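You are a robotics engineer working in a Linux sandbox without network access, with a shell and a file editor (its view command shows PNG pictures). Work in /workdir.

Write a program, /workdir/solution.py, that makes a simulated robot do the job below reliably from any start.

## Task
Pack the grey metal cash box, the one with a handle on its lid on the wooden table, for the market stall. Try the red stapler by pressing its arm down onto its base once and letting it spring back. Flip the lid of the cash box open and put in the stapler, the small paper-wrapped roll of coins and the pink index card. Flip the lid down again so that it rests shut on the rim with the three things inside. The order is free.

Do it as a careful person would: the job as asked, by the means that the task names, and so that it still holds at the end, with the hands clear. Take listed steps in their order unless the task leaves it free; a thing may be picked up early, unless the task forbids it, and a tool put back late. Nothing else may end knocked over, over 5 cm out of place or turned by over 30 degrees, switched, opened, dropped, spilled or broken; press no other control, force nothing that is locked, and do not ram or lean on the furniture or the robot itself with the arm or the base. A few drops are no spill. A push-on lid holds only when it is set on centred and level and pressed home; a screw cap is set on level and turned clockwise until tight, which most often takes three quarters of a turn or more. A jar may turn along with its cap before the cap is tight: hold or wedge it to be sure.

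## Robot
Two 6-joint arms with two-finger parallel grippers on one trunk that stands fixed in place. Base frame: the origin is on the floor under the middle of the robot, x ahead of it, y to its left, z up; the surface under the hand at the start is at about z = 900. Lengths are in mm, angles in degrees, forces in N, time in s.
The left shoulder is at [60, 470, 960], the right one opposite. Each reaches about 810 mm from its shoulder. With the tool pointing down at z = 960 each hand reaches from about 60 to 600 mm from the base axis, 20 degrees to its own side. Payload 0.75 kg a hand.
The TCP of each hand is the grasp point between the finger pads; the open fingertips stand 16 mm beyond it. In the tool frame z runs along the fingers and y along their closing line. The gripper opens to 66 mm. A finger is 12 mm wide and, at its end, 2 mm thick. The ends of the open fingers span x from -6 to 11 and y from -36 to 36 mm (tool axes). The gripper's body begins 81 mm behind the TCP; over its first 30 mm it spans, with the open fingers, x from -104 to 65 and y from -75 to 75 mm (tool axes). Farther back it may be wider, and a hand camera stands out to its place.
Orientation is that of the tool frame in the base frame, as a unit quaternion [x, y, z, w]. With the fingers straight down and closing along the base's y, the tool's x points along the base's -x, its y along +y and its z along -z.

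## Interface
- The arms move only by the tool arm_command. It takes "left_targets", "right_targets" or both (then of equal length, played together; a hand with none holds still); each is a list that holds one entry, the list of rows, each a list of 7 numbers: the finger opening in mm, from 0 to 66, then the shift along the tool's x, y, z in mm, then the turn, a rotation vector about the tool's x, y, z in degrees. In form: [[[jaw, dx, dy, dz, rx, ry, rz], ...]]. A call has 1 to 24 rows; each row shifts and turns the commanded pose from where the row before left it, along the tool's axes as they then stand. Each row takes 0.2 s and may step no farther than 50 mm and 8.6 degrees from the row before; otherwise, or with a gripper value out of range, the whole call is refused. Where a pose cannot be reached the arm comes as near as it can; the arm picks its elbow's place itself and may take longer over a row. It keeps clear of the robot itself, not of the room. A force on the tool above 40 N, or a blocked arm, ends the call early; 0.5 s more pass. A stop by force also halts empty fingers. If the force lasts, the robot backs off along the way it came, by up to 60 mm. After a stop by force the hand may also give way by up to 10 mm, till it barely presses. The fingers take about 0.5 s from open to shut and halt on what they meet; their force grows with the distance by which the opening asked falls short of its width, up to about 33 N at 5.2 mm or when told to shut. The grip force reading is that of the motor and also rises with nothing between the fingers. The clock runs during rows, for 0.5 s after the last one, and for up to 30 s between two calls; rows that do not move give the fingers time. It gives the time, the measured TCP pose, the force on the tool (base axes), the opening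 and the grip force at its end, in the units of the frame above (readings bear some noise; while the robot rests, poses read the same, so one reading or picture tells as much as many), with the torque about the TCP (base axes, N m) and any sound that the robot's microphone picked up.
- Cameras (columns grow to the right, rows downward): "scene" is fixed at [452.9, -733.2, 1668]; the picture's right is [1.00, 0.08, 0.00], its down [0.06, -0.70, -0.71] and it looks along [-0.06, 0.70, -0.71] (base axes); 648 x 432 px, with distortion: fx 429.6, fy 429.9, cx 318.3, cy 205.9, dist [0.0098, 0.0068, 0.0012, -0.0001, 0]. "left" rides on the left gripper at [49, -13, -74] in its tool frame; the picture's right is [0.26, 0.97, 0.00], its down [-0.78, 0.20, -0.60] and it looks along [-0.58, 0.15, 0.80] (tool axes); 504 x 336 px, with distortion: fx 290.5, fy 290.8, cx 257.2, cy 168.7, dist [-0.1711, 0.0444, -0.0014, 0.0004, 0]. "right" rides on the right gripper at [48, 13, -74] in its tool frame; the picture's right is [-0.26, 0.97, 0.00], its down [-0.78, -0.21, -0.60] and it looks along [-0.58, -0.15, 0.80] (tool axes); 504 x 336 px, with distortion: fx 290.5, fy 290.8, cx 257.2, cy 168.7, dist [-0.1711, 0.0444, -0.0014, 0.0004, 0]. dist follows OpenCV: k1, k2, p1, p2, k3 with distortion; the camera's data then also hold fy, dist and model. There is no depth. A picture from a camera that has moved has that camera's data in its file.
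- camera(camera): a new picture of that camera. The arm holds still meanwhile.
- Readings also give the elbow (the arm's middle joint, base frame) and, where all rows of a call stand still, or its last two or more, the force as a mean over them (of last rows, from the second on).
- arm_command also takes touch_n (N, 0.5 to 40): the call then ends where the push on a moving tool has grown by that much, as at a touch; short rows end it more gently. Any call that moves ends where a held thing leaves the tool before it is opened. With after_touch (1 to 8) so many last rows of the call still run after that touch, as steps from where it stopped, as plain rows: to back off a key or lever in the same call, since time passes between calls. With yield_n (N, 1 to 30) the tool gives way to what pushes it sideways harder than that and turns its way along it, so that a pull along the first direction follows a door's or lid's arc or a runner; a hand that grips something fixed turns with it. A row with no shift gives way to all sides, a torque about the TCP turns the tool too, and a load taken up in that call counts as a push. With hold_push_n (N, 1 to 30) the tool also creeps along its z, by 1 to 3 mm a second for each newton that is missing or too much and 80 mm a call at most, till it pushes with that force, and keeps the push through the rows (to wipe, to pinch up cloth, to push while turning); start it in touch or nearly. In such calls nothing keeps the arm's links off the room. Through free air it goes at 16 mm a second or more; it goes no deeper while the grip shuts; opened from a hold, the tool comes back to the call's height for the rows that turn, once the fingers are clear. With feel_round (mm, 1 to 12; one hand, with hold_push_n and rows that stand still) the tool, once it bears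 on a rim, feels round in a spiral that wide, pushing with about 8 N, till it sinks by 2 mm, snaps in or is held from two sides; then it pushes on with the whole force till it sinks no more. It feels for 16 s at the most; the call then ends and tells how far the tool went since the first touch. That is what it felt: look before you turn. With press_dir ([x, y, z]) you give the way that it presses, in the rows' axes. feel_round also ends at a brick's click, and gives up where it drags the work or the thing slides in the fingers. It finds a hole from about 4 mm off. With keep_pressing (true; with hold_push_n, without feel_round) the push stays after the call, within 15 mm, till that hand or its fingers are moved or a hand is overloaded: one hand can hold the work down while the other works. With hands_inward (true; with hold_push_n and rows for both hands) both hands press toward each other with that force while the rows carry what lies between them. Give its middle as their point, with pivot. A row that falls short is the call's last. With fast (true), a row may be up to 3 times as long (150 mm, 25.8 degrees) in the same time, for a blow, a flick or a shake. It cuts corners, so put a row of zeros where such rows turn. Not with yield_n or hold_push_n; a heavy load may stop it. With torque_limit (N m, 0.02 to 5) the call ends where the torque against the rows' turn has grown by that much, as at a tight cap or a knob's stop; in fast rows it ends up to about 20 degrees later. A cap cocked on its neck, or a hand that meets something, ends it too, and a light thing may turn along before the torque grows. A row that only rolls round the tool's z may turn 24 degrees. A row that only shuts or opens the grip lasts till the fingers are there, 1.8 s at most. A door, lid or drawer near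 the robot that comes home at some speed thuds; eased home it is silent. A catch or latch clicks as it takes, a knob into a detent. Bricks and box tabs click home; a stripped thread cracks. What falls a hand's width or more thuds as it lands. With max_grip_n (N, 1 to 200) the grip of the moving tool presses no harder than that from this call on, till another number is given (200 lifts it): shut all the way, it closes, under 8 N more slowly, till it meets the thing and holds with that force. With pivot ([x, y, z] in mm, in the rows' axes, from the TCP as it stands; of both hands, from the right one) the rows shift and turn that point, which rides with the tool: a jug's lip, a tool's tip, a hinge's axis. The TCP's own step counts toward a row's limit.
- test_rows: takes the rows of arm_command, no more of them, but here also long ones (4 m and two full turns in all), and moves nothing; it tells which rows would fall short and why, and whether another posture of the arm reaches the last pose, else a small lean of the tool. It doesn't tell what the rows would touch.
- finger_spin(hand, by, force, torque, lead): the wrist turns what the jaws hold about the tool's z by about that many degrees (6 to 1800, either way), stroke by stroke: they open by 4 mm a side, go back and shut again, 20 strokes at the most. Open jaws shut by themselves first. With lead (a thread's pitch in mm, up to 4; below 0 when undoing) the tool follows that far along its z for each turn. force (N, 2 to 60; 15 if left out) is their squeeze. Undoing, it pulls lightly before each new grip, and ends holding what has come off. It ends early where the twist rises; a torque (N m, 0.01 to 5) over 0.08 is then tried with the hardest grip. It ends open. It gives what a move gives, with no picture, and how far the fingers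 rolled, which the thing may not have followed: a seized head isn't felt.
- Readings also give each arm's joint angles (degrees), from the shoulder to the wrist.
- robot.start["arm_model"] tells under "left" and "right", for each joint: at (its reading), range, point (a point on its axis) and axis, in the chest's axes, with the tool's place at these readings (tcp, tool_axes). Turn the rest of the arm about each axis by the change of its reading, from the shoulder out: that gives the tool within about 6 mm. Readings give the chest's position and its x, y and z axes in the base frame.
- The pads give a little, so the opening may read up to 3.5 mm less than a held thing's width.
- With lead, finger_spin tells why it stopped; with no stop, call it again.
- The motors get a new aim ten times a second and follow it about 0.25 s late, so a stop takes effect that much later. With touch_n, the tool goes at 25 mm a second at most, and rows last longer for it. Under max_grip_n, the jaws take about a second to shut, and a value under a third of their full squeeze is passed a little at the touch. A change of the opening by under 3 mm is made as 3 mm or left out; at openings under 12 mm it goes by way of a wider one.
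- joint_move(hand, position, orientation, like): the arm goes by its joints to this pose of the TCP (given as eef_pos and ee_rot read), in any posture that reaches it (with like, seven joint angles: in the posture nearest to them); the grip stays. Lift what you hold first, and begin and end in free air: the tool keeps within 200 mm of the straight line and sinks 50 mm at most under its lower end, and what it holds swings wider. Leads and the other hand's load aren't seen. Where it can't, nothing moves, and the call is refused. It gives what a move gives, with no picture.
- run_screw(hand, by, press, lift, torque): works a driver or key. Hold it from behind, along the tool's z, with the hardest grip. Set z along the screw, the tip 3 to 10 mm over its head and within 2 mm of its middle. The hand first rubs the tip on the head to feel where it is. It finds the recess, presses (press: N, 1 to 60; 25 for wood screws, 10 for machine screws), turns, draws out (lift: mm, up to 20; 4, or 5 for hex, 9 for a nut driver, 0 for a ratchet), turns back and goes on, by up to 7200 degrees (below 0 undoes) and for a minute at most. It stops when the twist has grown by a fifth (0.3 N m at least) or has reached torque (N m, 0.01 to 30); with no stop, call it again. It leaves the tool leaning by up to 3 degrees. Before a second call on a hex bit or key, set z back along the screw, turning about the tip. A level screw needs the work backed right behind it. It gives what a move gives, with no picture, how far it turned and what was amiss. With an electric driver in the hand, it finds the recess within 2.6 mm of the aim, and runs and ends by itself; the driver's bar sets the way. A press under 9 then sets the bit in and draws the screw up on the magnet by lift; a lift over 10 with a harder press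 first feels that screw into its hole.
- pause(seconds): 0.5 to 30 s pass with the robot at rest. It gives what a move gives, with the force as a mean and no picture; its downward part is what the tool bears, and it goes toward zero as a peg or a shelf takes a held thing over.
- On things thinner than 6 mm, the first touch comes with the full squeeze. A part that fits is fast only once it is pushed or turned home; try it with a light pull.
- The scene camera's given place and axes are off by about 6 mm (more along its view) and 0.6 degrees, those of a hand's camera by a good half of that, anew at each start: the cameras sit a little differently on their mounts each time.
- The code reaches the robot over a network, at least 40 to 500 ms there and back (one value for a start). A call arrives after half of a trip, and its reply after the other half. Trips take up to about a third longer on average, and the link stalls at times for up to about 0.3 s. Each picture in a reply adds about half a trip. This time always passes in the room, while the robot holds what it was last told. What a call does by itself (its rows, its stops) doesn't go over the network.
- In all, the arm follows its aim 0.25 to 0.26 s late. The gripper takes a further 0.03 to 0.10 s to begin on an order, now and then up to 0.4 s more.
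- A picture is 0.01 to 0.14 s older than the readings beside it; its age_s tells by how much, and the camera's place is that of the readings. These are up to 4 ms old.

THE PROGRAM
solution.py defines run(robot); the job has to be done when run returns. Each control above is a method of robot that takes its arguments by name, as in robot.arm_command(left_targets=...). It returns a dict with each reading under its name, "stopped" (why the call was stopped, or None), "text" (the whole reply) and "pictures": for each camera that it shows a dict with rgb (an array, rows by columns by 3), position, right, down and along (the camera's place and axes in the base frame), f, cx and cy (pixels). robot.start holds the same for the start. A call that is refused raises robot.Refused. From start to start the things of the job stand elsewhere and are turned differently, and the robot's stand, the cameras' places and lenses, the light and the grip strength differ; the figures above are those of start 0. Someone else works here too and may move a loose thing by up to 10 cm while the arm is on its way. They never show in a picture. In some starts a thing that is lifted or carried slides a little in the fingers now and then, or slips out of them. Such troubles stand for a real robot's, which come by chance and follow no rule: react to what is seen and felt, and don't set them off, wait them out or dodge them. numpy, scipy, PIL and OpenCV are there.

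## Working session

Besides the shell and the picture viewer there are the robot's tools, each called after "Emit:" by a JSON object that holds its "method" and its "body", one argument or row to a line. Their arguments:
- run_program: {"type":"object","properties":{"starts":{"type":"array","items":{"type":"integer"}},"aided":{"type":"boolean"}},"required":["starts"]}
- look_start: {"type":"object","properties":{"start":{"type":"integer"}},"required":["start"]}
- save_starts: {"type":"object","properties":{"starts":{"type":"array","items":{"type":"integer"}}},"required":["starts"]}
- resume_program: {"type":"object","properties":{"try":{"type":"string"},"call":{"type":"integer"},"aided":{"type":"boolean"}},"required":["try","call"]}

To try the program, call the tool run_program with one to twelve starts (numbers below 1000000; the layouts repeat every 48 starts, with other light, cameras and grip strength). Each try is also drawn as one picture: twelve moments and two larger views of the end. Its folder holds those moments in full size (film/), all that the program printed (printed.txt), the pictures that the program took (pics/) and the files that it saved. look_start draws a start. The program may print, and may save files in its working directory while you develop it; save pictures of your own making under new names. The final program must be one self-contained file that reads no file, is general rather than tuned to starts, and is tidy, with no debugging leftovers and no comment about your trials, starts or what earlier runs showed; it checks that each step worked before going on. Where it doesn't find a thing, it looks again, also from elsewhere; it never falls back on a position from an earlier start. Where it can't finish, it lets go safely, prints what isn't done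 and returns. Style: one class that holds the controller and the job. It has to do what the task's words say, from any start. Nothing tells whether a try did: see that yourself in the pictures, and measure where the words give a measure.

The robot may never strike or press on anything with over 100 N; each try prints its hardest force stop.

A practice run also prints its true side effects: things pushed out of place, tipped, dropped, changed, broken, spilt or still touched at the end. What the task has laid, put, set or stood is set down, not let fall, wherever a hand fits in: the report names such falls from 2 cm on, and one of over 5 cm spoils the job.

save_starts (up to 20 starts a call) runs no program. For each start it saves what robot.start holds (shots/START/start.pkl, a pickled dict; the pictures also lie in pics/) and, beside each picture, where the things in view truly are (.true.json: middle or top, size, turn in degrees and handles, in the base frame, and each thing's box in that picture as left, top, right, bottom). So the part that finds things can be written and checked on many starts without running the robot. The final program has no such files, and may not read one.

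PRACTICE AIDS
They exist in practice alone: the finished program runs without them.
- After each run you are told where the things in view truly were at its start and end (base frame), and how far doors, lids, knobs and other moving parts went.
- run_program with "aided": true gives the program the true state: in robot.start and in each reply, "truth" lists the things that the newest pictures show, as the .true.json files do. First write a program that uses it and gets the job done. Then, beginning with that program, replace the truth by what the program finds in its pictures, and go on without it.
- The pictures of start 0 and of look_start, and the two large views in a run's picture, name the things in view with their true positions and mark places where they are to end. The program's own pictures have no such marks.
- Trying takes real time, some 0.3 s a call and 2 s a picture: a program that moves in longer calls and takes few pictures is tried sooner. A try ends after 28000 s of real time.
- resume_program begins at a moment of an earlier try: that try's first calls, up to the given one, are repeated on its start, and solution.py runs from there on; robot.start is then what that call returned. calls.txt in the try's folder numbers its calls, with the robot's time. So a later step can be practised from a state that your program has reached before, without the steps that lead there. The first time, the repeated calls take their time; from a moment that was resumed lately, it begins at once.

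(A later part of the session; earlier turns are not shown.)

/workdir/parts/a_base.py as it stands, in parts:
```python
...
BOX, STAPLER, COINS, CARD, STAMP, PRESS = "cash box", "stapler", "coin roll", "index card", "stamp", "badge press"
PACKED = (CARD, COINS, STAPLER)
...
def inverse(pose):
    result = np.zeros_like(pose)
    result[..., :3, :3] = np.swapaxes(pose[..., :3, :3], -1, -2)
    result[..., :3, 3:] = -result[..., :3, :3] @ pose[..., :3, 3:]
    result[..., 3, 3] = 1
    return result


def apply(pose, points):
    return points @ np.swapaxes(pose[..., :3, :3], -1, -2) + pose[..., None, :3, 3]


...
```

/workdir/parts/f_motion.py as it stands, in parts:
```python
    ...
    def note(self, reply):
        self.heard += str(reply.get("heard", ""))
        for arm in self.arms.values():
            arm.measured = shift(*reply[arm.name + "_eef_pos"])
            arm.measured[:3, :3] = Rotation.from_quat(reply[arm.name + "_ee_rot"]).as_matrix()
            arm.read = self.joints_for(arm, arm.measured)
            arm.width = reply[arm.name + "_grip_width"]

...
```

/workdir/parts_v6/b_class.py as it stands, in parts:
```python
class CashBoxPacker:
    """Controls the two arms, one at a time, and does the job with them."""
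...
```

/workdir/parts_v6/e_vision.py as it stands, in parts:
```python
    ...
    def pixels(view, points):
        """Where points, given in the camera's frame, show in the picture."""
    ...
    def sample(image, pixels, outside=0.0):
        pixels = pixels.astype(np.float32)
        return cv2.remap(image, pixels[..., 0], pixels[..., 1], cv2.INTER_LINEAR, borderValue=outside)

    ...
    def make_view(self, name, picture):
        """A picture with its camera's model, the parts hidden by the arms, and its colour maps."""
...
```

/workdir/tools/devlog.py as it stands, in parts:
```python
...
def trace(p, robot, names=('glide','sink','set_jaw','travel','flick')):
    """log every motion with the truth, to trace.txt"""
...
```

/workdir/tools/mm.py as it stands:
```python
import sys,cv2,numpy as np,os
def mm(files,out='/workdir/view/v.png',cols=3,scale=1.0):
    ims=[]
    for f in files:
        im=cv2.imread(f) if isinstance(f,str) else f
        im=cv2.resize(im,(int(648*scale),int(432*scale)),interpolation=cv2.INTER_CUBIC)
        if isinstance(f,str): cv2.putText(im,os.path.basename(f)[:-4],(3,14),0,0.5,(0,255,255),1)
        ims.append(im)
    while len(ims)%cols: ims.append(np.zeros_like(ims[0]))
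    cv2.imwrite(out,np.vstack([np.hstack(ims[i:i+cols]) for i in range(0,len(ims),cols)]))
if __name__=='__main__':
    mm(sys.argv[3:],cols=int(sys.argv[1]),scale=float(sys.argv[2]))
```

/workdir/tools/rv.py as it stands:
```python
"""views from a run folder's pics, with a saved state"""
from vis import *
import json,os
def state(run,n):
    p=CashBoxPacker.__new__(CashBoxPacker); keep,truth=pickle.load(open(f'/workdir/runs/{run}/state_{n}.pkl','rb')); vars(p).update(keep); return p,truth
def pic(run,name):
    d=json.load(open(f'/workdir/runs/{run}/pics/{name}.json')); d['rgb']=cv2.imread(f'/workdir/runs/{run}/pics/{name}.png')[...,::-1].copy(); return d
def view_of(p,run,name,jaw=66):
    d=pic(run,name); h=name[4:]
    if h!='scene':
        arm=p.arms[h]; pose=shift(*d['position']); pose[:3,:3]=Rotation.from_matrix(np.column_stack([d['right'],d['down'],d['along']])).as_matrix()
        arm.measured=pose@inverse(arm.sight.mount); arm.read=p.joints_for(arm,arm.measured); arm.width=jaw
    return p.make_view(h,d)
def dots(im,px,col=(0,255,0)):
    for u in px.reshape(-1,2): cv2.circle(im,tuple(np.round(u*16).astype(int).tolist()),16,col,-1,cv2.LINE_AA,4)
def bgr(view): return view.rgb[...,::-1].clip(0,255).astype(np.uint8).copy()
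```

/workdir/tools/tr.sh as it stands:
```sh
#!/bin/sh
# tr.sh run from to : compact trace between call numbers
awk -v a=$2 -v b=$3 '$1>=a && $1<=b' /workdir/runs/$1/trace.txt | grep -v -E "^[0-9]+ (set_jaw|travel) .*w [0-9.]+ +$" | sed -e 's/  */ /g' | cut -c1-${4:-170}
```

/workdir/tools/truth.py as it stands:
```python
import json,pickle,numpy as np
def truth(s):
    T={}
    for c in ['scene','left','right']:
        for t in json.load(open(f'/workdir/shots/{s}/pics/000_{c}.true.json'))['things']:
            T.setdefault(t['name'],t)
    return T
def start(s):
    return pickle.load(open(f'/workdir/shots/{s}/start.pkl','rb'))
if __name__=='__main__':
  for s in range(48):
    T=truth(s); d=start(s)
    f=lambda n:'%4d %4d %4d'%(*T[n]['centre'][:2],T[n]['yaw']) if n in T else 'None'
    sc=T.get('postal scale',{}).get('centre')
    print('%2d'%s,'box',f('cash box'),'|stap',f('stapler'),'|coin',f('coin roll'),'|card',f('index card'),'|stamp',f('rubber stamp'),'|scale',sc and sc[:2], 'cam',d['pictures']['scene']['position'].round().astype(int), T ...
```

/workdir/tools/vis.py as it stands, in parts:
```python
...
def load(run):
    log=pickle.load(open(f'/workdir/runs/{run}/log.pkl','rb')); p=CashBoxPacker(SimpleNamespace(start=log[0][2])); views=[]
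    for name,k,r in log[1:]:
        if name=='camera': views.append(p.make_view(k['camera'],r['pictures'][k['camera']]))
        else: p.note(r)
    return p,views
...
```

```bash
cd /workdir; cat tools/devlog.py; cat tools/judge.py; for r in 82 88 93 90; do echo == $r; cat runs/042_$r/printed.txt; done
```

```text
import pickle, faulthandler, traceback, time
np.set_printoptions(precision=1, suppress=True, linewidth=200)
T0=time.time(); LIMIT=7
class Enough(Exception): pass
class Tap:
    def __init__(s, robot): s.robot=robot; s.start=robot.start; s.Refused=robot.Refused; s.log=[('start',{},robot.start)]; s.last=robot.start; s.truth={t['name']:t for t in robot.start.get('truth',[])}
    def __getattr__(s, name):
        def call(**k):
            r=getattr(s.robot,name)(**k); s.log.append((name,k,r))
            if name!='camera': s.last=r
            s.truth.update({t['name']:t for t in r.get('truth',[])})
            return r
        return call
def dev(robot, job, seconds=2400):
    faulthandler.dump_traceback_later(seconds, exit=True); tap=Tap(robot)
    try: job(tap)
    except Enough: print('enough setbacks')
    except Exception: print(traceback.format_exc()[-900:])
    finally: pickle.dump(tap.log,open('log.pkl','wb')); faulthandler.cancel_dump_traceback_later()
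TN={BOX:'cash box',STAPLER:'stapler',COINS:'coin roll',CARD:'index card',STAMP:'rubber stamp'}
def trace(p, robot, names=('glide','sink','set_jaw','travel','flick')):
    """log every motion with the truth, to trace.txt"""
    out=open('trace.txt','w'); depth=[0]; p.out=out
    def say(*a): print(len(robot.log)-1,*a,file=out,flush=True)
    def tr(n):
        t=robot.truth.get(TN.get(n)); return None if t is None else np.array([*t['centre'],t['yaw'],t.get('tilt',0)])
    last={}
    def wrap(name):
        f=getattr(p,name)
        def g(arm,*a,**k):
            depth[0]+=1
            try: return f(arm,*a,**k)
            finally:
                depth[0]-=1; r=robot.last; T=robot.truth; s=''
                now={n[:4]:tr(n).astype(int).tolist() for n in TN if tr(n) is not None}
                now.update(lid=T.get('cash box lid',{}).get('now'),arm=T.get('stapler arm',{}).get('now'))
                for n,v in now.items():
                    if last.get(n)!=v: s+=' %s%s'%(n,str(v).replace(', ',','))
                last.update(now)
                if depth[0]==0 or s or r.get('heard'): say(' '*depth[0]+name,arm.name[0],p.tool(arm)[:3,3].round().astype(int),'e',(p.tool(arm)-p.tool_at(arm,arm.goal))[:3,3].round().astype(int),'F',np.round(r[arm.name+'_ft_force']).astype(int),'el%d'%arm.read[2],'w',arm.width,s,r.get('heard',''),(r.get('stopped') or '')[:60])
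        setattr(p,name,g)
    for n in names: wrap(n)
    ob=p.observe
    def observe(view,wanted=None):
        shown=ob(view,wanted); s=''
        for n in {wanted or BOX,BOX}:
            t=tr(n)
            if t is not None:
                e=p.place_of(n)-[t[0],t[1],t[3]+180]; e[2]=wrapped(e[2],p.things[n].period if n!=BOX else 360); s+=' %s%s'%(n[:4],e)
        say('  see',view.name[0],wanted,shown,s,'lid',p.lid); return shown
    p.observe=observe
    def step(name):
        f=getattr(p,name)
        def g(*a,**k):
            say('>>',name,*[x if isinstance(x,str) else x.round() if isinstance(x,np.ndarray) and x.size<4 else '' for x in a],'t=%d cpu=%d real=%d'%(robot.last['time'],time.process_time(),time.time()-T0))
            if name in SAVED: save(p,robot)
            if name=='recover':
                depth.append(1)
                if len(depth)>LIMIT+1: raise Enough()
            try: return f(*a,**k)
            except Setback as e: say('<< SETBACK',name,e); raise
        setattr(p,name,g)
    for n in ('survey','try_stapler','pack','open_lid','slide_box','set_aside','drag_card','take','put','shut_lid','press_home','recover','rediscover','inspect','park'): step(n)
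    def tell(name):
        f=getattr(p,name)
        def g(*a):
            r=f(*a); say('  ',name,r,'true lid',robot.truth.get('cash box lid',{}).get('now')); return r
        setattr(p,name,g)
    for n in ('seam_shows','lid_shows_shut','overlap'): tell(n)
    fb=p.follow_box
    def follow_box():
        mg=p.match_grid; got=[]; p.match_grid=lambda *a:(got.append(mg(*a)),got[0])[1]; place=p.place_of(BOX)
        try: fb()
        finally: del p.match_grid
        P,S=got[0]; d=np.linalg.norm(P-place,axis=-1)
        say('  scenebox near %.2f far %.2f'%(S[d<20].max(),S[d>=20].max()),P[np.unravel_index(S.argmax(),S.shape)]-place,'lid',p.lid)
    p.follow_box=follow_box
    me=p.measure_edge
    def measure_edge(*a):
        me(*a); t=tr(STAMP); c=tr(CARD)
        if t is not None and c is not None: say('  edge %.1f, card inside %.1f true %.1f'%(p.edge,p.place_of(CARD)[0]-p.edge,c[0]-t[0]+60))
    p.measure_edge=measure_edge
SAVED=('try_stapler','open_lid','pack','shut_lid','slide_box')
def save(p, robot, name='state'):
    keep={k:v for k,v in vars(p).items() if k not in('robot','out') and not callable(v)}
    pickle.dump((keep,robot.truth),open('%s_%d.pkl'%(name,len(robot.log)-1),'wb'))
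def restore(robot, path):
    p=CashBoxPacker.__new__(CashBoxPacker); keep,truth=pickle.load(open(path,'rb')); vars(p).update(keep); p.robot=robot
    robot.truth={**truth,**robot.truth}; p.note(robot.start); return p
def true_place(robot,n):
    t=robot.truth[TN[n]]; return np.array([*t['centre'][:2],t['yaw']+180])
def go_on(p):
    p.anchor=p.anchor; sv=p.survey; p.survey=lambda:None; p.work()
"""what the logged truth says about each try of a run"""
from vis import *
import os,re
for run in sorted((r for r in os.listdir('/workdir/runs') if r[:3] in sys.argv[1].split(',')),key=lambda r:(r[:3],int(r[9:]))):
    log=pickle.load(open(f'/workdir/runs/{run}/log.pkl','rb')); T={}; peaks=[]; up=False; inside={}; ev=[]; b0=None; stamp=None
    steps=[(int(l.split()[0]),l.split()[2]) for l in open(f'/workdir/runs/{run}/trace.txt') if '>>' in l]
    for i,(n,k,r) in enumerate(log):
        new={t['name']:t for t in r.get('truth',[])}; T.update(new); st=([s for c,s in steps if c<i] or [''])[-1]
        if r.get('heard') and 'thud' in str(r['heard']) and st!='try_stapler': ev.append('thud@%d(%s)'%(i,st))
        if r.get('stopped'): ev.append('stop@%d(%s:%s)'%(i,st,' '.join(re.findall(r'\d+ N|blocked|left the',r['stopped']))))
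        if not T: continue
        a=T['stapler arm']['now']
        if a>1 and not up: peaks.append(0)
        up=a>1
        if up: peaks[-1]=max(peaks[-1],a)
        if b0 is None: b0=tp(T,BOX); stamp=tp(T,STAMP)
        for m in PACKED:
            if NAMES[m] in new: t=new[NAMES[m]]; inside[m]=np.r_[apply(inverse(lying(*tp(T,BOX))),np.array([t['centre']]))[0],t.get('tilt',0)].astype(int)
    if T: print(run[9:].rjust(3),'press',peaks,'lid',T['cash box lid']['now'],'box',wrapped(tp(T,BOX)-b0).astype(int),'stamp %.0f'%abs(tp(T,STAMP)-stamp).max(),*[m[:4]+str(v) for m,v in inside.items()],*ev,'HOME' if any(s=='press_home' for c,s in steps) else '')
    else: print(run[9:].rjust(3),*ev,'HOME' if any(s=='press_home' for c,s in steps) else '')
== 82
== 88
== 93
== 90cat: runs/042_82/printed.txt: No such file or directory
cat: runs/042_88/printed.txt: No such file or directory
cat: runs/042_93/printed.txt: No such file or directory
cat: runs/042_90/printed.txt: No such file or directory
```

```bash
cd /workdir/tools; sh tr.sh 042_start82 176 196 220; echo; sh tr.sh 042_start88 122 140 220; echo; sh tr.sh 042_start93 176 192 220; cd ..; for r in 82 88 93 90; do echo == $r; cat runs/042_start$r/printed.txt | cut -c1-250; done
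```

```text
176 see r None False cash[-0.3 1.3 0.9] lid 105.0
178 glide r [ 348 -229 942] e [1 0 2] F [16 8 -1] el84 w 36.9 
182 see r coin roll True cash[-0.3 1.3 0.9] coin[ 2.5 -1.2 0.3] lid 105.0
183 glide r [ 334 -229 920] e [2 0 0] F [16 8 -2] el89 w 36.9 
184 set_jaw r [ 333 -228 921] e [1 1 1] F [16 10 0] el89 w 25.0 coin[321,-230,913,-159,0] 
185 glide r [ 333 -228 992] e [0 0 0] F [-5 -2 -2] el81 w 0.0 coin[317,-220,912,-163,62] stopped in row 8 (right hand): the held thing left the tool;
185 << SETBACK take stopped in row 8 (right hand): the held thing left the tool; the commanded pose is now the measured one
185 << SETBACK pack stopped in row 8 (right hand): the held thing left the tool; the commanded pose is now the measured one
185 >> recover t=344 cpu=31 real=478
188 glide r [ 356 -230 1032] e [0 0 7] F [-16 -8 -7] el70 w 49.0 
188 >> inspect t=348 cpu=31 real=482
191 see r cash box True cash[0.4 0.3 0.6] lid 105.0
191 lid_shows_shut False true lid 105.0
191 >> pack coin roll t=355 cpu=32 real=492
191 >> take coin roll t=355 cpu=34 real=493
194 see r coin roll True cash[0.5 0.2 0.6] coin[ 1. -0.8 1.1] lid 105.0

122 see r None False cash[ 4.1 -1.9 1. ] lid 105.0
124 glide r [370 -38 941] e [-1 -1 -4] F [5 2 6] el68 w 36.9 
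128 see r None False cash[ 4.1 -1.9 1. ] lid 105.0
129 glide r [367 -30 924] e [ 2 -2 1] F [ 2 -2 10] el69 w 37.2 
130 set_jaw r [367 -28 924] e [2 0 1] F [ 8 4 10] el69 w 23.4 coin[358,-25,913,2,2] 
131 glide r [366 -28 992] e [0 0 0] F [-2 -2 -1] el60 w 0.0 coin[365,-17,912,-2,62] stopped in row 7 (right hand): the held thing left the tool;
131 << SETBACK take stopped in row 7 (right hand): the held thing left the tool; the commanded pose is now the measured one
131 << SETBACK pack stopped in row 7 (right hand): the held thing left the tool; the commanded pose is now the measured one
131 >> recover t=251 cpu=28 real=373
134 glide r [ 376 -44 1034] e [0 0 7] F [-2 -1 -9] el55 w 48.9 
134 >> inspect t=255 cpu=28 real=377
137 see r cash box True cash[5.3 1.4 0.1] lid 105.0
137 lid_shows_shut False true lid 105.0
137 >> pack coin roll t=260 cpu=29 real=384
137 >> take coin roll t=260 cpu=30 real=386
140 see r coin roll True coin[ 1.4 -1.3 1.5] cash[4. 1. 0.9] lid 105.0

176 see r None False cash[-8.3 3.8 0.5] lid 105.0
178 glide r [ 337 -274 946] e [2 0 5] F [12 12 1] el92 w 37.0 
182 see r coin roll True coin[-7.8 3.6 0.8] cash[-8.3 3.8 0.5] lid 105.0
183 glide r [ 329 -285 921] e [-1 1 1] F [12 13 -2] el98 w 37.0 
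184 set_jaw r [ 329 -286 921] e [0 1 1] F [12 12 0] el98 w 25.2 coin[331,-296,913,-140,0] 
185 glide r [ 330 -286 990] e [0 0 0] F [-2 -3 -1] el90 w 0.0 coin[339,-305,912,-142,118] stopped in row 8 (right hand): the held thing left the tool;
185 << SETBACK take stopped in row 8 (right hand): the held thing left the tool; the commanded pose is now the measured one
185 << SETBACK pack stopped in row 8 (right hand): the held thing left the tool; the commanded pose is now the measured one
185 >> recover t=300 cpu=35 real=488
188 glide r [ 339 -268 1030] e [ 0 -1 6] F [-12 -13 -7] el80 w 49.0 
188 >> inspect t=304 cpu=35 real=493
191 see r cash box True cash[-8.4 2.6 0.3] lid 105.0
191 lid_shows_shut False true lid 105.0
191 >> pack coin roll t=310 cpu=36 real=503
191 >> take coin roll t=310 cpu=37 real=504
== 82
Could not yet put the index card in: the index card has slipped from the fingers.
Could not yet put the coin roll in: stopped in row 8 (right hand): the held thing left the tool; the commanded pose is now the measured one.
calls 278 t 513 cpu 42
== 88
Could not yet put the coin roll in: stopped in row 7 (right hand): the held thing left the tool; the commanded pose is now the measured one.
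calls 228 t 424 cpu 39
== 93
Could not yet open the lid: stopped in row 4 (right hand): the force on the tool passed its limit at 40 N (the readings are from after the stop); the commanded pose is now the measured one.
Could not yet put the coin roll in: stopped in row 8 (right hand): the held thing left the tool; the commanded pose is now the measured one.
calls 280 t 465 cpu 48
== 90
calls 291 t 485 cpu 53
```

```bash
cd /workdir; grep -H "left the tool" runs/0[34]*/trace.txt | grep -v SETBACK | sed -e 's/  */ /g' -e 's/trace.txt//' | cut -c6-200; echo; grep -H "slipped\|swung" runs/0[34]*/printed.txt | cut -c6-150; cat tools/t_grip.py; ls runs/042_start82 | head -30
```

```text
040_start49/:164 travel r [ 496 -254 1026] e [0 0 0] F [ 0 0 -2] el64 w 0.0 coin[504,-251,912,5,0] stopped in row 12 (right hand): the held thing left the tool
040_start84/:125 travel l [ 301 -47 1047] e [0 0 0] F [0 0 1] el84 w 0.0 cash[409,-14,926,-23,0] inde[464,-67,931,-31,157] lid-0.0 thud, click stopped in row 15 (left hand): the held thing left t
042_start82/:185 glide r [ 333 -228 992] e [0 0 0] F [-5 -2 -2] el81 w 0.0 coin[317,-220,912,-163,62] stopped in row 8 (right hand): the held thing left the tool;
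042_start88/:131 glide r [366 -28 992] e [0 0 0] F [-2 -2 -1] el60 w 0.0 coin[365,-17,912,-2,62] stopped in row 7 (right hand): the held thing left the tool;
042_start93/:185 glide r [ 330 -286 990] e [0 0 0] F [-2 -3 -1] el90 w 0.0 coin[339,-305,912,-142,118] stopped in row 8 (right hand): the held thing left the tool;

041_start74/printed.txt:Could not yet put the index card in: the index card has slipped from the fingers.
042_start82/printed.txt:Could not yet put the index card in: the index card has slipped from the fingers.
"""per take: where the fingertips are in the thing's frame, tilt after the lift and before the release"""
from vis import *
import os,re
rows={n:[] for n in PACKED}; empty=[]
for run in sorted(r for r in os.listdir('/workdir/runs') if r[:3] in sys.argv[1].split(',')):
    log=pickle.load(open(f'/workdir/runs/{run}/log.pkl','rb')); L=open(f'/workdir/runs/{run}/trace.txt').read().split('\n')
    TT=[]; T={}
    for n,k,r in log: T={**T,**{t['name']:t for t in r.get('truth',[])}}; TT.append(T)
    name=None; err_=np.zeros(3); step=''
    for j,l in enumerate(L):
        if '>>' in l: step=l.split()[2]; name=next((n for n in PACKED if n in l),None) if step=='take' else None
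        m=re.search(r'cash\[([^]]*)\]',l) if ' see ' in l else None
        if m: err_=np.array(m.group(1).split(),float)*[1,1,0]
        if ' set_jaw ' not in l: continue
        c=int(l.split()[0]); hand={'l':'left','r':'right'}[l.split()[2]]
        if log[c][1].get(hand+'_targets',[[[9]]])[0][0][0]!=0: continue
        w=log[c][2][hand+'_grip_width']
        if step=='drag_card': empty.append(w)
        if not name or not GRIPS[name].widths[0]<=w<=GRIPS[name].widths[1]: continue
        t=TT[c][NAMES[name]]; pos=np.array(re.search(r'\[([^]]*)\]',l).group(1).split(),float)-err_; R=Rotation.from_quat(log[c][2][hand+'_ee_rot']).as_matrix()
        P=lying(*tp(TT[c],name)); q=apply(inverse(P),(pos+16*R[:,2]+2.8*R[:,0])[None])[0]; d=P[:3,:3].T@R[:,2]
        ws=[]; tl=[]; k=c+1
        while k<len(log) and (log[k][0]!='arm_command' or log[k][1].get(hand+'_targets',[[[0]]])[0][0][0]==0):
            if log[k][0]=='arm_command': ws.append(log[k][2][hand+'_grip_width']); tl.append(TT[k][NAMES[name]].get('tilt',0))
            k+=1
        h=43 if name==STAPLER else 12
        rows[name].append((run[:3]+'_'+run[9:],c,q[0]+(h-q[2])*d[0]/d[2] if name!=CARD else min(63.5-abs(q[0]),38-abs(q[1])),q[2],bearing(d[0],-d[2]),w,min(ws),tl[0],max(tl),log[c][2][hand+'_grasp_force']))
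print('empty',np.percentile(empty,[0,50,90,100]))
for n in PACKED:
    print(n,len(rows[n]),'x z pitch w minw tilt0 maxtilt force'); A=np.array([r[2:] for r in rows[n]]); print(np.percentile(A,[0,10,50,90,100],axis=0))
    for r in sorted(rows[n],key=lambda r:r[2]):
        if n==STAPLER and len(sys.argv)>2 or n!=CARD and r[8]>9 or n==CARD and r[6]<1: print(r[0],r[1],np.array(r[2:]).round(1 if n==CARD else 0))
calls.txt
film
film.png
log.pkl
pics
printed.txt
solution.py
state_111.pkl
state_15.pkl
state_171.pkl
state_191.pkl
state_222.pkl
state_256.pkl
state_31.pkl
state_46.pkl
trace.txt
```

```bash
cd /workdir/tools; OMP_NUM_THREADS=1 python3 t_grip.py 041,042; sh tr.sh 042_start82 100 112 220;  sh tr.sh 042_start93 66 84 220; sh tr.sh 042_start90 20 32 200
```

```text
empty [0. 0. 0. 0.]
index card 26 x z pitch w minw tilt0 maxtilt force
[[  5.6   6.3 -80.2   0.3   0.    7.    7.   21.8]
 [  7.3   9.7 -78.7   0.9   0.8   8.   26.   25.1]
 [ 10.8  11.1 -20.    1.2   1.1  10.5  33.   32.2]
 [ 15.3  13.1  76.1   2.1   1.4  18.  109.   33.2]
 [ 17.9  13.7  78.4   2.5   1.6  21.  152.   33.5]]
041_74 195 [ 7.2 11.2 67.5  2.2  0.5 18.  18.  32.4]
042_82 104 [  7.7  11.7 -78.2   0.3   0.    7.    7.   30.4]
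042_82 156 [  8.7  10.4 -77.2   0.9   0.7   8.   26.   31.1]
042_94 125 [ 9.5 11.4 66.4  2.2  0.8 19.  28.  32.8]
coin roll 36 x z pitch w minw tilt0 maxtilt force
[[ -9.7   1.9 -40.5  23.2   0.    0.    0.   22.1]
 [ -2.8   3.8 -34.1  23.5  23.2   0.    1.   24.9]
 [  0.9   5.9  -9.   25.9  25.4   1.    4.5  32.7]
 [  2.4   9.3   8.4  26.3  26.3  62.   63.   33.2]
 [  5.8  10.4  21.   26.8  26.8 119.  119.   33.6]]
042_90 217 [-10.   5. -34.  26.  26.   1.  63.  34.]
041_75 219 [ -4.   6. -10.  26.  25.   1.  30.  23.]
041_74 276 [ -2.   7. -27.  23.  23.  11.  11.  33.]
041_76 242 [ -2.   9. -34.  26.  23.   1.  15.  33.]
042_94 155 [ -1.   6. -10.  23.  23.  12.  12.  33.]
042_82 205 [ 1.  9. 21. 26. 23. 61. 61. 31.]
042_93 184 [  1.   8. -27.  25.   0. 118. 118.  33.]
042_88 130 [ 1. 10. 16. 23.  0. 62. 62. 33.]
042_93 202 [  2.   8. -28.  27.  27. 119. 119.  33.]
042_86 190 [  2.  10. -40.  25.  25.   1.  72.  22.]
042_95 154 [  2.   4. -11.  26.  24.   1.  12.  29.]
042_81 146 [  2.   8. -27.  24.  24.  12.  13.  28.]
042_82 184 [  2.  10. -34.  25.   0.  62.  62.  30.]
041_80 151 [  3.   8. -30.  24.  24.  11.  50.  33.]
042_88 153 [  3.   9. -39.  26.  26.  63.  63.  33.]
stapler 47 x z pitch w minw tilt0 maxtilt force
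[[-20.7  18.8 -44.2  30.   30.    0.    0.   21.8]
 [ -7.7  21.  -40.8  31.7  31.6   0.    1.   23.2]
 [ -2.1  23.3  -1.4  32.2  32.1   1.    1.   32.8]
 [  3.5  27.4  38.6  33.7  33.6   1.   35.8  33.3]
 [  9.   29.4  41.3  34.8  34.8  57.  101.   33.6]]
042_81 172 [ -5.  28. -43.  35.  35.   1.  75.  28.]
042_93 232 [ -2.  26. -42.  33.  33.   1. 101.  33.]
041_64 174 [-1. 22. 15. 32. 31. 57. 64. 24.]
041_76 47 [  2.  21. -17.  32.  32.   1.  29.  33.]
042_94 189 [  3.  26. -44.  35.  35.   1.  81.  33.]
041_69 194 [  4.  23. -25.  32.  32.   1.  46.  32.]
041_80 176 [ 4. 26. 35. 32. 33. 22. 23. 33.]
102 see r None False cash[-2.9 -1.1 -0.1] lid 105.0
103 glide r [260 194 915] e [-1 0 1] F [ -4 -19 4] el71 w 55.9 
104 set_jaw r [261 194 915] e [-1 0 1] F [ -5 -15 4] el71 w 0.3 inde[314,246,907,50,6] 
105 glide r [ 304 194 1005] e [0 0 2] F [-1 0 -8] el65 w 0.0 inde[359,247,996,50,7] 
105 << SETBACK take the index card has slipped from the fingers
105 << SETBACK pack the index card has slipped from the fingers
105 >> recover t=195 cpu=20 real=273
106 set_jaw r [ 304 194 1006] e [0 0 2] F [ 0 2 -8] el65 w 12.9 inde[340,237,901,48,0] 
108 glide r [ 278 165 1008] e [ 0 1 -6] F [ 6 20 -4] el77 w 29.1 
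108 >> inspect t=200 cpu=20 real=278
111 see r cash box True cash[-3.3 1. 1.1] lid 105.0
111 lid_shows_shut False true lid 105.0
111 >> pack index card t=206 cpu=21 real=287
111 >> drag_card t=206 cpu=22 real=289
68 see r cash box True cash[-6.4 3.1 -0.1] lid 0.0
70 see r None False cash[-6.7 2.8 -0.1] lid 0.0
71 scenebox near 0.57 far 0.44 [0. 3. 0.] lid 0.0
72 glide r [ 622 -216 959] e [ 2 -2 1] F [5 0 5] el74 w 66.0 
76 glide r [ 622 -210 958] e [ 7 -13 0] F [24 -5 -6] el75 w 66.0 
77 seam_shows True true lid -0.0
78 flick r [ 623 -198 998] e [0 0 0] F [-23 -4 -6] el67 w 66.0 cash[615,-106,930,18,3] lid0.1 stopped in row 4 (right hand): the force on the tool passed 
78 << SETBACK open_lid stopped in row 4 (right hand): the force on the tool passed its limit at 40 N (the readings are from after the stop); the commanded pose is now the measured one
78 >> recover t=123 cpu=17 real=197
78 set_jaw r [ 623 -198 998] e [0 0 0] F [-23 -4 -6] el67 w 66.0 stopped in row 4 (right hand): the force on the tool passed 
79 glide r [ 615 -232 1027] e [ 3 1 13] F [22 4 -1] el70 w 66.0 cash[615,-107,927,18,0] lid-0.0 
79 >> inspect t=125 cpu=17 real=199
81 see r cash box True cash[-7.5 1.9 0.2] lid 0.0
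81 lid_shows_shut True true lid -0.0
81 >> open_lid t=128 cpu=18 real=205
83 see r cash box True cash[-7.5 1.9 0.1] lid 0.0
20 see l stapler True cash[ 0.2 -1.9 -0.8] stap[ 0.1 -3.1 0.2] lid 0.0
22 glide l [311 220 978] e [ 0 -1 0] F [ 1 -1 6] el104 w 14.0 
23 see l None False cash[ 0.4 -2. -0.9] lid 0.0
24 glide l [310 222 971] e [-1 0 1] F [ 1 -1 14] el105 w 14.0 arm0.9 
25 glide l [308 222 966] e [-2 0 4] F [-2 2 20] el106 w 14.2 arm3.6 
26 glide l [308 222 963] e [-3 1 7] F [-6 4 23] el107 w 14.2 arm5.4 
27 glide l [307 222 958] e [-4 1 8] F [-6 5 25] el108 w 14.2 arm7.8 
28 glide l [307 222 956] e [-4 1 12] F [-7 5 35] el109 w 14.2 arm9.0 thud 
29 glide l [307 222 961] e [0 0 0] F [-3 3 10] el109 w 14.2 arm6.0 stopped in row 3 (left hand): the force on the tool passed i
30 glide l [ 312 221 1007] e [2 0 1] F [ 0 0 -9] el100 w 14.0 arm-0.0 
30 >> open_lid t=52 cpu=6 real=72
30 >> set_aside stapler [471. 18. -6.] t=52 cpu=10 real=79
30 >> take stapler t=52 cpu=15 real=86
```

```bash
cd /workdir/tools; grep -n ">> slide_box" ../runs/042_start95/trace.txt; tail -32 ../runs/042_start95/trace.txt | sed -e 's/  */ /g' | cut -c1-170; head -12 ../runs/042_start95/trace.txt | sed -e 's/  */ /g' | cut -c1-250; grep -h "thud" ../runs/04[012]*/trace.txt | grep -o "arm[0-9.]* thud" | sort | uniq -c
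```

```text
47:44 >> slide_box [ 572. -231.   46.] t=71 cpu=13 real=123
226:218 >> slide_box [ 601. -214.   -6.] t=374 cpu=33 real=624
211 glide r [ 601 -263 1115] e [ 1 1 -2] F [1 0 3] el83 w 10.8 lid69.9 
212 glide r [ 599 -260 1134] e [ 1 -1 -5] F [ -1 -3 -13] el71 w 65.9 lid62.6 
213 glide r [ 535 -197 1027] e [ 1 0 -2] F [-10 -13 -2] el69 w 65.9 lid14.1 
214 glide r [ 529 -192 1000] e [-1 2 -3] F [-7 -8 0] el70 w 65.9 lid4.2 
215 glide r [ 501 -167 1005] e [1 0 2] F [-10 -16 -2] el69 w 65.5 lid-0.0 click 
216 glide r [ 486 -153 1020] e [ 0 -1 1] F [-10 -17 -3] el66 w 65.5 
216 >> inspect t=369 cpu=32 real=618
216 set_jaw r [ 486 -153 1020] e [ 0 -1 1] F [-10 -17 -3] el66 w 65.5 
217 travel r [ 454 -189 1171] e [ 0 -2 2] F [ 8 12 2] el68 w 65.5 
218 see r cash box True cash[5.7 1. 0.5] lid 0.0
218 lid_shows_shut True true lid -0.0
218 >> slide_box [ 601. -214. -6.] t=374 cpu=33 real=624
218 set_jaw r [ 454 -189 1170] e [ 0 -1 1] F [ 8 12 2] el68 w 65.5 
219 travel r [ 522 -454 1164] e [-1 -1 0] F [14 2 7] el77 w 65.5 
220 see r cash box True cash[5.6 3.2 0.1] lid 0.0
221 travel r [ 568 -257 1023] e [-1 1 1] F [-2 -2 5] el78 w 65.5 
223 see r None False cash[ 6.3 2.1 -0.1] lid 0.0
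224 scenebox near 0.48 far 0.35 [-3. -3. 0.] lid 0.0
225 set_jaw r [ 570 -258 1021] e [ 1 0 -1] F [2 0 6] el78 w 25.6 
232 sink r [ 581 -246 999] e [1 1 5] F [4 0 9] el77 w 25.6 
233 set_jaw r [ 582 -246 999] e [2 1 5] F [10 1 13] el77 w 7.6 
234 glide r [ 580 -247 999] e [-1 0 -3] F [ 7 1 -9] el77 w 7.9 cash[578,-244,927,-133,0] stap[542,-248,922,28,0] inde[569,-276,905,60,0] 
237 glide r [ 595 -224 999] e [ 0 -9 -3] F [-22 -18 0] el66 w 7.9 cash[575,-224,927,175,0] stap[535,-192,922,-18,0] inde[532,-231,905,12,0] 
238 glide r [ 597 -218 999] e [ 3 -12 -3] F [-22 -19 0] el64 w 7.9 cash[577,-217,927,174,0] stap[537,-185,922,-19,0] inde[534,-224,905,12,0] 
239 set_jaw r [ 593 -208 1001] e [-1 -3 -1] F [-18 -14 -6] el63 w 25.9 stap[538,-184,922,-19,0] inde[534,-223,905,12,0] 
240 glide r [ 570 -206 1036] e [-1 0 2] F [20 13 2] el65 w 25.9 stap[537,-184,922,-19,0] 
241 set_jaw r [ 569 -206 1035] e [-2 0 1] F [ 7 5 -4] el65 w 65.9 
242 travel r [ 457 -273 1119] e [ 0 -2 1] F [16 8 6] el67 w 65.9 
243 see r cash box True cash[6.2 1.2 0.4] lid 0.0
243 >> park t=419 cpu=34 real=697
244 travel l [ 299 471 1159] e [-1 1 2] F [ 9 -1 8] el90 w 65.9 
245 travel r [ 311 -285 1228] e [ 5 0 -2] F [ 2 1 -6] el55 w 65.9 
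2 >> survey t=1 cpu=0 real=1
3 set_jaw l [ 301 470 1158] e [0 0 0] F [1 0 5] el90 w 65.9 cash[602,-211,926,174,0] stap[330,-49,916,79,0] coin[372,-366,912,-36,0] inde[356,181,901,149,0] stam[350,-480,939,90,0] lid-0.0 arm-0.0 
4 travel l [ 278 373 1265] e [ 2 1 -1] F [ 1 -1 -6] el89 w 65.9 
5 set_jaw l [ 278 373 1265] e [ 2 1 -1] F [ 1 -1 -6] el89 w 65.9 
6 travel l [ 340 271 1255] e [-1 1 0] F [-8 3 -9] el87 w 65.9 
8 travel l [ 300 470 1158] e [0 0 0] F [ 0 -1 4] el90 w 65.9 
8 set_jaw r [ 306 -286 1230] e [0 0 0] F [ 0 -1 4] el54 w 65.9 
9 travel r [ 319 -300 1264] e [ 3 1 -4] F [ 9 6 12] el66 w 65.9 
10 set_jaw r [ 319 -300 1264] e [ 3 1 -4] F [ 9 6 12] el66 w 65.9 
11 travel r [ 384 -209 1260] e [-1 0 0] F [-3 -3 0] el67 w 65.9 
12 set_jaw r [ 384 -209 1260] e [-1 0 0] F [-3 -3 0] el67 w 65.9 
13 travel r [ 350 -114 1268] e [ 1 -2 0] F [1 1 7] el68 w 65.9 
      2 arm8.6 thud
      4 arm8.7 thud
      3 arm8.8 thud
      3 arm8.9 thud
     24 arm9.0 thud
```

```bash
cd /workdir/tools; cat vis.py; cat replay.py | head -40; cat calls.py; grep -h scenebox ../runs/042*/trace.txt | awk '{print $4-$6, $4, $NF}' | sort -n | head -12; grep -h overlap ../runs/042*/trace.txt | awk '{print $3}' | sort -n | head -5
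```

```text
import sys,pickle,time,glob; sys.path[:0]=['/workdir/tools']
from truth import *
from mm import mm
exec(''.join(open(f).read() for f in sorted(glob.glob('/workdir/parts/*.py'))))
np.set_printoptions(precision=1,suppress=True,linewidth=220)
NAMES={BOX:'cash box',STAPLER:'stapler',COINS:'coin roll',CARD:'index card',STAMP:'rubber stamp'}
def tp(T,n):
    if n==PRESS: return tp(T,STAMP)*[1,1,0]+[355,70,0]
    t=T[NAMES[n]]; return np.array([*t['centre'][:2],t['yaw']+180.])
def err(p,T,n,per=180): d=p-tp(T,n); d[2]=wrapped(d[2],per); return d
def draw(v,view,mask=False):
    im=view.rgb[...,::-1].copy()
    if mask: im[...,0]+=60*view.hidden
    im=im.clip(0,255).astype(np.uint8)
    for o,c,pts,px,n in v.thing_samples(view)+(v.finger_samples(view) if view.name!='scene' and view.jaw>60 else []):
        for u in px: cv2.circle(im,tuple(np.round(u*16).astype(int).tolist()),12,(0,255,0),-1,cv2.LINE_AA,4)
    for n in(COINS,STAMP):
        if v.things[n].found:
            for u in v.pixels(view,apply(inverse(v.camera_pose(view))@v.pose_of(n),v.things[n].parts[0])): cv2.circle(im,tuple(np.round(u*16).astype(int).tolist()),12,(255,255,0),-1,cv2.LINE_AA,4)
    return im
def load(run):
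    log=pickle.load(open(f'/workdir/runs/{run}/log.pkl','rb')); p=CashBoxPacker(SimpleNamespace(start=log[0][2])); views=[]
    for name,k,r in log[1:]:
        if name=='camera': views.append(p.make_view(k['camera'],r['pictures'][k['camera']]))
        else: p.note(r)
    return p,views
S13=[0,7,39,12,36,38,25,18,44,22,17,35]
def edge_of(s): T=truth(s); return T['rubber stamp']['centre'][0]-60
def fmt(e): return '%5.1f %5.1f %5.1f'%tuple(e)
"""Replays a run's own program on its logged replies. moments(run) gives, per observe call, a snapshot before it."""
from rv import *
import copy,types
class Done(Exception): pass
class Replay:
    class Refused(Exception): pass
    def __init__(s,log): s.log=log; s.i=0; s.start=log[0][2]; s.truth={t['name']:t for t in s.start.get('truth',[])}
    def __getattr__(s,name):
        def call(**k):
            s.i+=1
            if s.i>=len(s.log) or s.log[s.i][0]!=name: raise Done(s.i)
            r=s.log[s.i][2]; s.truth.update({t['name']:t for t in r.get('truth',[])}); return r
        return call
def moments(run):
    f=f'/workdir/runs/{run}/moments.pkl'
    if os.path.exists(f): return pickle.load(open(f,'rb'))
    log=pickle.load(open(f'/workdir/runs/{run}/log.pkl','rb')); ns={}; exec(open(f'/workdir/runs/{run}/solution.py').read(),ns)
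    robot=Replay(log); p=ns['CashBoxPacker'](robot); ob=p.observe; out=[]
    def observe(view,wanted=None):
        out.append(snapshot(p,view,wanted,robot.i,log[robot.i][2]['pictures'][view.name],robot.truth)); return ob(view,wanted)
    p.observe=observe
    try: p.work()
    except Done as e: print(run,'replay ended at',e,'of',len(log))
    pickle.dump(out,open(f,'wb')); return out
def snapshot(p,view,wanted,call,picture,truth):
    keep={k:copy.deepcopy(v) for k,v in vars(p).items() if k in('state','covariance','slots','wood','packed','lid','edge','left_end','right_end','tray_side','box_home')}
    return dict(keep=keep,found={n:t.found for n,t in p.things.items()},arms={n:{k:copy.deepcopy(v) for k,v in vars(a).items() if k!='sight'} for n,a in p.arms.items()},name=view.name,wanted=wanted,call=call,picture=picture,truth=copy.deepcopy(truth))
def revive(m):
    p=CashBoxPacker(SimpleNamespace(start=START)); vars(p).update(copy.deepcopy(m['keep']))
    for n,f in m['found'].items(): p.things[n].found=f
    for n,a in m['arms'].items(): vars(p.arms[n]).update(a)
    return p,p.make_view(m['name'],m['picture'])
START=start(0)
def at(run,call,k=0): return [m for m in moments(run) if m['call']==call][k]
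if __name__=='__main__':
    for run in sys.argv[1:]: print(run,len(moments(run)))
"""calls.py cols scale run:call ... -> view/v.png of the pictures taken at these calls"""
import sys,pickle,cv2,numpy as np
from mm import mm
ims=[]; logs={}
for a in sys.argv[3:]:
    run,calls=a.split(':'); log=logs.get(run) or pickle.load(open(f'/workdir/runs/{run}/log.pkl','rb')); logs={run:log}
    for c in map(int,calls.split(',')):
        name,k,r=log[c]; im=np.ascontiguousarray(np.asarray(r['pictures'][k['camera']]['rgb'],np.uint8)[...,::-1]); cv2.putText(im,f'{run[9:]}:{c}',(3,14),0,0.5,(0,255,255),1); ims.append(im)
mm(ims,cols=int(sys.argv[1]),scale=float(sys.argv[2]))
-0.06 0.32 105.0
-0.06 0.39 105.0
-0.05 0.38 105.0
-0.04 0.45 105.0
-0.03 0.24 105.0
-0.03 0.33 105.0
-0.03 0.38 105.0
-0.03 0.42 105.0
-0.02 0.29 105.0
0 0.21 0.0
0 0.46 105.0
0.01 0.44 105.0
0.8304889
0.8941719
0.90654194
0.9249479
0.92496216
```

```bash
cd /workdir/tools; grep -H scenebox ../runs/04[12]*/trace.txt | sed -e 's/trace.txt//' -e 's/..\/runs\///' | awk '{print $4-$6, $0}' | sort -n | head -14 | sed 's/  */ /g'; grep -h scenebox ../runs/04[12]*/trace.txt | wc -l; cat t_scene.py
```

```text
-0.06 042_start552/:157 scenebox near 0.32 far 0.38 [ 0. 27. 0.] lid 105.0
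-0.06 042_start93/:243 scenebox near 0.39 far 0.45 [-12. 27. 0.] lid 105.0
-0.05 042_start90/:225 scenebox near 0.38 far 0.43 [-3. 33. 0.] lid 105.0
-0.04 042_start94/:130 scenebox near 0.45 far 0.49 [ -9. -27. 0.] lid 105.0
-0.03 042_start81/:125 scenebox near 0.38 far 0.41 [-6. 27. 0.] lid 105.0
-0.03 042_start90/:193 scenebox near 0.24 far 0.27 [ 24. -30. 0.] lid 105.0
-0.03 042_start93/:156 scenebox near 0.33 far 0.36 [-9. 27. 0.] lid 105.0
-0.03 042_start94/:220 scenebox near 0.42 far 0.45 [ -9. -30. -3.] lid 105.0
-0.02 042_start85/:262 scenebox near 0.29 far 0.31 [-27. -15. 0.] lid 105.0
0 042_start81/:180 scenebox near 0.46 far 0.46 [0. 0. 0.] lid 105.0
0 042_start94/:241 scenebox near 0.21 far 0.21 [ 3. -6. 3.] lid 0.0
0.01 042_start552/:222 scenebox near 0.44 far 0.43 [-3. 6. -3.] lid 105.0
0.02 042_start552/:190 scenebox near 0.46 far 0.44 [0. 3. 0.] lid 105.0
0.02 042_start85/:243 scenebox near 0.33 far 0.31 [ 0. -6. 0.] lid 105.0
84
from vis import *
for s in range(48):
    r=start(s);T=truth(s);v=V(r);t0=time.time();view=v.make_view('scene',r['pictures']['scene']);out='%2d'%s
    for n in v.things:
        p,sc=v.search(n,[view]); e=err(p,T,n,360 if n==STAPLER else 180); bad=np.hypot(*e[:2])>30 or abs(wrapped(e[2],180))>15
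        out+=' | %s %.2f %s'%(n[:5],sc,('BAD' if bad else 'flp' if abs(e[2])>90 else '   '))+'%3d'%min(np.hypot(*e[:2]),999)
    print(out,'%.1f'%(time.time()-t0))
```

```bash
cd /workdir/tools; cat t_person.py; ls ../runs | cut -c1-3 | uniq -c | tail -12 | tr '\n' ';'; OMP_NUM_THREADS=1 timeout 500 python3 t_person.py 037,038,039,040,041,042 2>&1 | cut -c1-170 | tail -50
```

```text
"""moves of things while no hand is near"""
from vis import *
import os,re
for run in sorted(r for r in os.listdir('/workdir/runs') if r[:3] in sys.argv[1].split(',')):
    log=pickle.load(open(f'/workdir/runs/{run}/log.pkl','rb')); last={}; out=[]
    steps=[(int(l.split()[0]),' '.join(l.split(' t=')[0].split()[2:4])) for l in open(f'/workdir/runs/{run}/trace.txt') if '>>' in l]
    near={}; tips_=[]
    for i,(name,k,r) in enumerate(log):
        if 'left_eef_pos' in r: tips_=np.array([r['left_eef_pos'],r['right_eef_pos']])
        for t in r.get('truth',[]):
            n=t['name']
            if n not in('cash box','stapler','coin roll','index card'): continue
            v=np.array([*t['centre'],t['yaw']]); half={'cash box':(125,90,60),'stapler':(75,19,40),'coin roll':(35,13,13),'index card':(63,38,1)}[n]
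            d=CashBoxPacker.distances(np.float32(tips_),shift(*v[:3])@turn(Z,v[3]),half).min()
            if n in last and np.hypot(*(v-last[n])[:2])>8 and max(d,near[n])>22 and min(d,near[n])>8 and v[2]<930 and last[n][2]<930:
                st=[s for c,s in steps if c<i][-1]
                if out and out[-1][0]==n and i-out[-1][1]<4: out[-1][3]=v
                else: out.append([n,i,last[n],v,near[n],st])
            last[n]=v; near[n]=d
    for n,i,a,b,d,st in out:
        if np.hypot(*(b-a)[:2])>30: print(run[:3],run[9:],i,n[:5],a[[0,1,3]].astype(int),'->',(b-a)[:2].astype(int),int(wrapped(b[3]-a[3])),'hand',int(d),st)
      1 031;      1 032;      1 033;      1 034;      1 035;      2 036;      2 037;      4 038;     12 039;     12 040;     12 041;     12 042;040 62 297 stapl [ 468 -159 -173] -> [31 13] 0 hand 38 slide_box [
040 62 297 coin  [ 395 -217    5] -> [31 13] 0 hand 78 slide_box [
040 62 297 index [ 444 -161  -77] -> [31 13] 0 hand 94 slide_box [
040 84 211 stapl [ 397  200 -144] -> [-26  62] -27 hand 86 take stapler
041 64 176 cash  [ 565 -241 -131] -> [ 33 -44] 4 hand 228 put
041 64 176 coin  [ 539 -304   47] -> [ 38 -46] 3 hand 338 put
041 64 176 index [ 570 -275   39] -> [ 35 -44] 4 hand 321 put
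041 64 264 stapl [ 575 -279 -143] -> [-21  39] 0 hand 34 slide_box [
041 64 264 coin  [ 577 -350   49] -> [-21  38] 0 hand 69 slide_box [
041 64 264 index [ 606 -320   42] -> [-21  38] 0 hand 89 slide_box [
041 64 265 stapl [ 554 -240 -143] -> [ 7 66] -31 hand 35 slide_box [
041 64 265 coin  [ 556 -312   49] -> [-31  75] -31 hand 70 slide_box [
041 64 265 index [ 585 -282   42] -> [-19  56] -31 hand 90 slide_box [
041 67 301 coin  [ 448 -148 -158] -> [  1 -34] 33 hand 72 slide_box [
041 67 304 stapl [ 518 -183   91] -> [35  2] 2 hand 35 slide_box [
041 67 304 coin  [ 471 -194  -82] -> [36  1] 2 hand 65 slide_box [
041 67 304 index [ 494 -166   78] -> [35  1] 2 hand 90 slide_box [
041 68 24 stapl [386 203 -10] -> [-17 -47] -22 hand 50 try_stapler
041 69 242 stapl [ 520 -235   62] -> [16 26] -31 hand 40 slide_box [
041 69 242 coin  [ 532 -316   49] -> [-28  32] -31 hand 77 slide_box [
041 71 257 stapl [ 551 -266 -153] -> [10 30] -31 hand 39 slide_box [
041 71 257 coin  [ 554 -325 -152] -> [-35  49] -51 hand 76 slide_box [
041 74 93 cash  [ 626 -173  -87] -> [-62   1] -15 hand 28 slide_box [
041 74 347 stapl [ 582 -157 -130] -> [ 22 -46] 1 hand 48 slide_box [
041 74 347 cash  [ 592 -110  -89] -> [ 22 -46] 1 hand 24 slide_box [
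041 74 347 coin  [ 628 -179   61] -> [ 23 -46] 0 hand 85 slide_box [
041 74 347 index [ 589 -136  102] -> [ 22 -46] 1 hand 104 slide_box [
041 75 293 stapl [ 521 -164 -103] -> [41 30] -1 hand 41 slide_box [
041 75 293 coin  [ 568 -196   82] -> [41 30] -1 hand 75 slide_box [
041 75 293 index [ 555 -166  -81] -> [42 30] -1 hand 97 slide_box [
041 76 66 stapl [ 381   86 -104] -> [77 14] 30 hand 78 take stapler
041 78 243 stapl [ 485 -171   55] -> [14 45] -30 hand 42 slide_box [
041 78 243 coin  [ 473 -265 -175] -> [-32  65] -31 hand 90 slide_box [
041 78 243 index [ 485 -231   69] -> [-16  53] -30 hand 98 slide_box [
041 78 244 coin  [ 441 -200  154] -> [-22  32] -19 hand 88 slide_box [
041 79 275 stapl [ 446 -161 -175] -> [ 21 -29] 32 hand 53 slide_box [
041 79 275 coin  [ 446 -105  169] -> [ -8 -37] 32 hand 76 slide_box [
041 79 275 index [ 448 -137 -168] -> [  8 -31] 31 hand 102 slide_box [
041 79 277 stapl [ 485 -170 -110] -> [53 14] 2 hand 38 slide_box [
041 79 278 coin  [ 437 -139 -124] -> [49  5] 1 hand 66 slide_box [
041 79 278 index [ 468 -150 -101] -> [49  6] 0 hand 92 slide_box [
042 85 290 index [ 478 -125   28] -> [56 -6] 74 hand 95 slide_box [
042 86 163 coin  [ 324 -178    6] -> [ 16 -73] -7 hand 79 take coin
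042 89 325 index [ 492  -84 -102] -> [36 19] 40 hand 94 slide_box [523.
042 94 252 coin  [482 -97 -14] -> [-10  40] -32 hand 78 slide_box [557.
042 94 254 stapl [ 558  -29 -111] -> [38 42] 0 hand 37 slide_box [557.
042 94 254 coin  [467 -49 -65] -> [37 42] 0 hand 70 slide_box [557.
042 94 254 index [565 -43 113] -> [38 41] 0 hand 93 slide_box [557.
042 95 19 stapl [330 -49  79] -> [60  4] -20 hand 49 try_stapler
042 95 235 index [ 569 -276   60] -> [-32   8] -23 hand 95 slide_box [
```

```bash
cd /workdir/tools; cat > t_held.py <<'E'
"""pink near the fingers' plane in hand pictures: with the card held (first picture in put) and with other loads"""
from vis import *
import os,re
ims=[]
for run in sorted(r for r in os.listdir('/workdir/runs') if r[:3] in sys.argv[1].split(',')):
    log=pickle.load(open(f'/workdir/runs/{run}/log.pkl','rb')); L=open(f'/workdir/runs/{run}/trace.txt').read().split('\n')
    name=None; p=CashBoxPacker(SimpleNamespace(start=log[0][2])); out=''
    for l in L:
        if '>> take' in l: name=next(n for n in PACKED if n in l)
        if '>> put' in l and name==CARD:
            c=int(l.split()[0])
            while log[c][0]!='camera': c+=1
            p.note(log[c-1][2]); cam=log[c][1]['camera']
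            if p.arms[cam].width>6: continue
            v=p.make_view(cam,log[c][2]['pictures'][cam])
            pts=np.stack(np.broadcast_arrays(np.arange(-40,41,4.)[:,None],np.arange(-20,21,1.)[None],40),-1)
            pink=p.sample(v.maps['pink'],p.pixels(v,apply(inverse(v.mount),pts)))
            out+=' %d %s w%.1f pink %.2f'%(c,cam[0],p.arms[cam].width,np.median(pink.sum(1)))
            im=np.ascontiguousarray(v.rgb[...,::-1].astype(np.uint8)); cv2.putText(im,f'{run[9:]}:{c}',(3,24),0,0.9,(0,255,255),2); ims.append(im)
    print(run,out)
mm(ims[:25],cols=5,scale=0.5)
E
OMP_NUM_THREADS=1 python3 t_held.py 041,042
```

```text
041_start64  124 r w1.2 pink 11.03
041_start67  200 r w1.2 pink 5.29
041_start68  147 l w1.1 pink 6.66
041_start69  141 r w1.0 pink 6.05
041_start71  157 r w1.1 pink 6.94
041_start74  254 r w1.1 pink 7.92
041_start75  198 r w1.3 pink 8.82
041_start76  219 r w1.2 pink 4.99
041_start77  119 l w1.1 pink 13.29
041_start78  146 r w1.2 pink 6.64
041_start79  178 r w1.1 pink 5.92
041_start80  124 r w1.4 pink 1.72
042_start552  156 l w1.1 pink 7.53
042_start81  124 r w1.0 pink 4.46
042_start82  159 r w0.7 pink 8.56
042_start83  138 r w1.4 pink 14.04
042_start85  183 r w1.0 pink 4.15
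042_start86  149 r w1.6 pink 7.86
042_start88  101 l w1.2 pink 5.37
042_start89  222 r w1.2 pink 4.75
042_start90  192 l w1.0 pink 11.59
042_start93  155 r w1.2 pink 4.75
042_start94  129 l w0.8 pink 5.38
042_start95  131 r w1.1 pink 6.13
```

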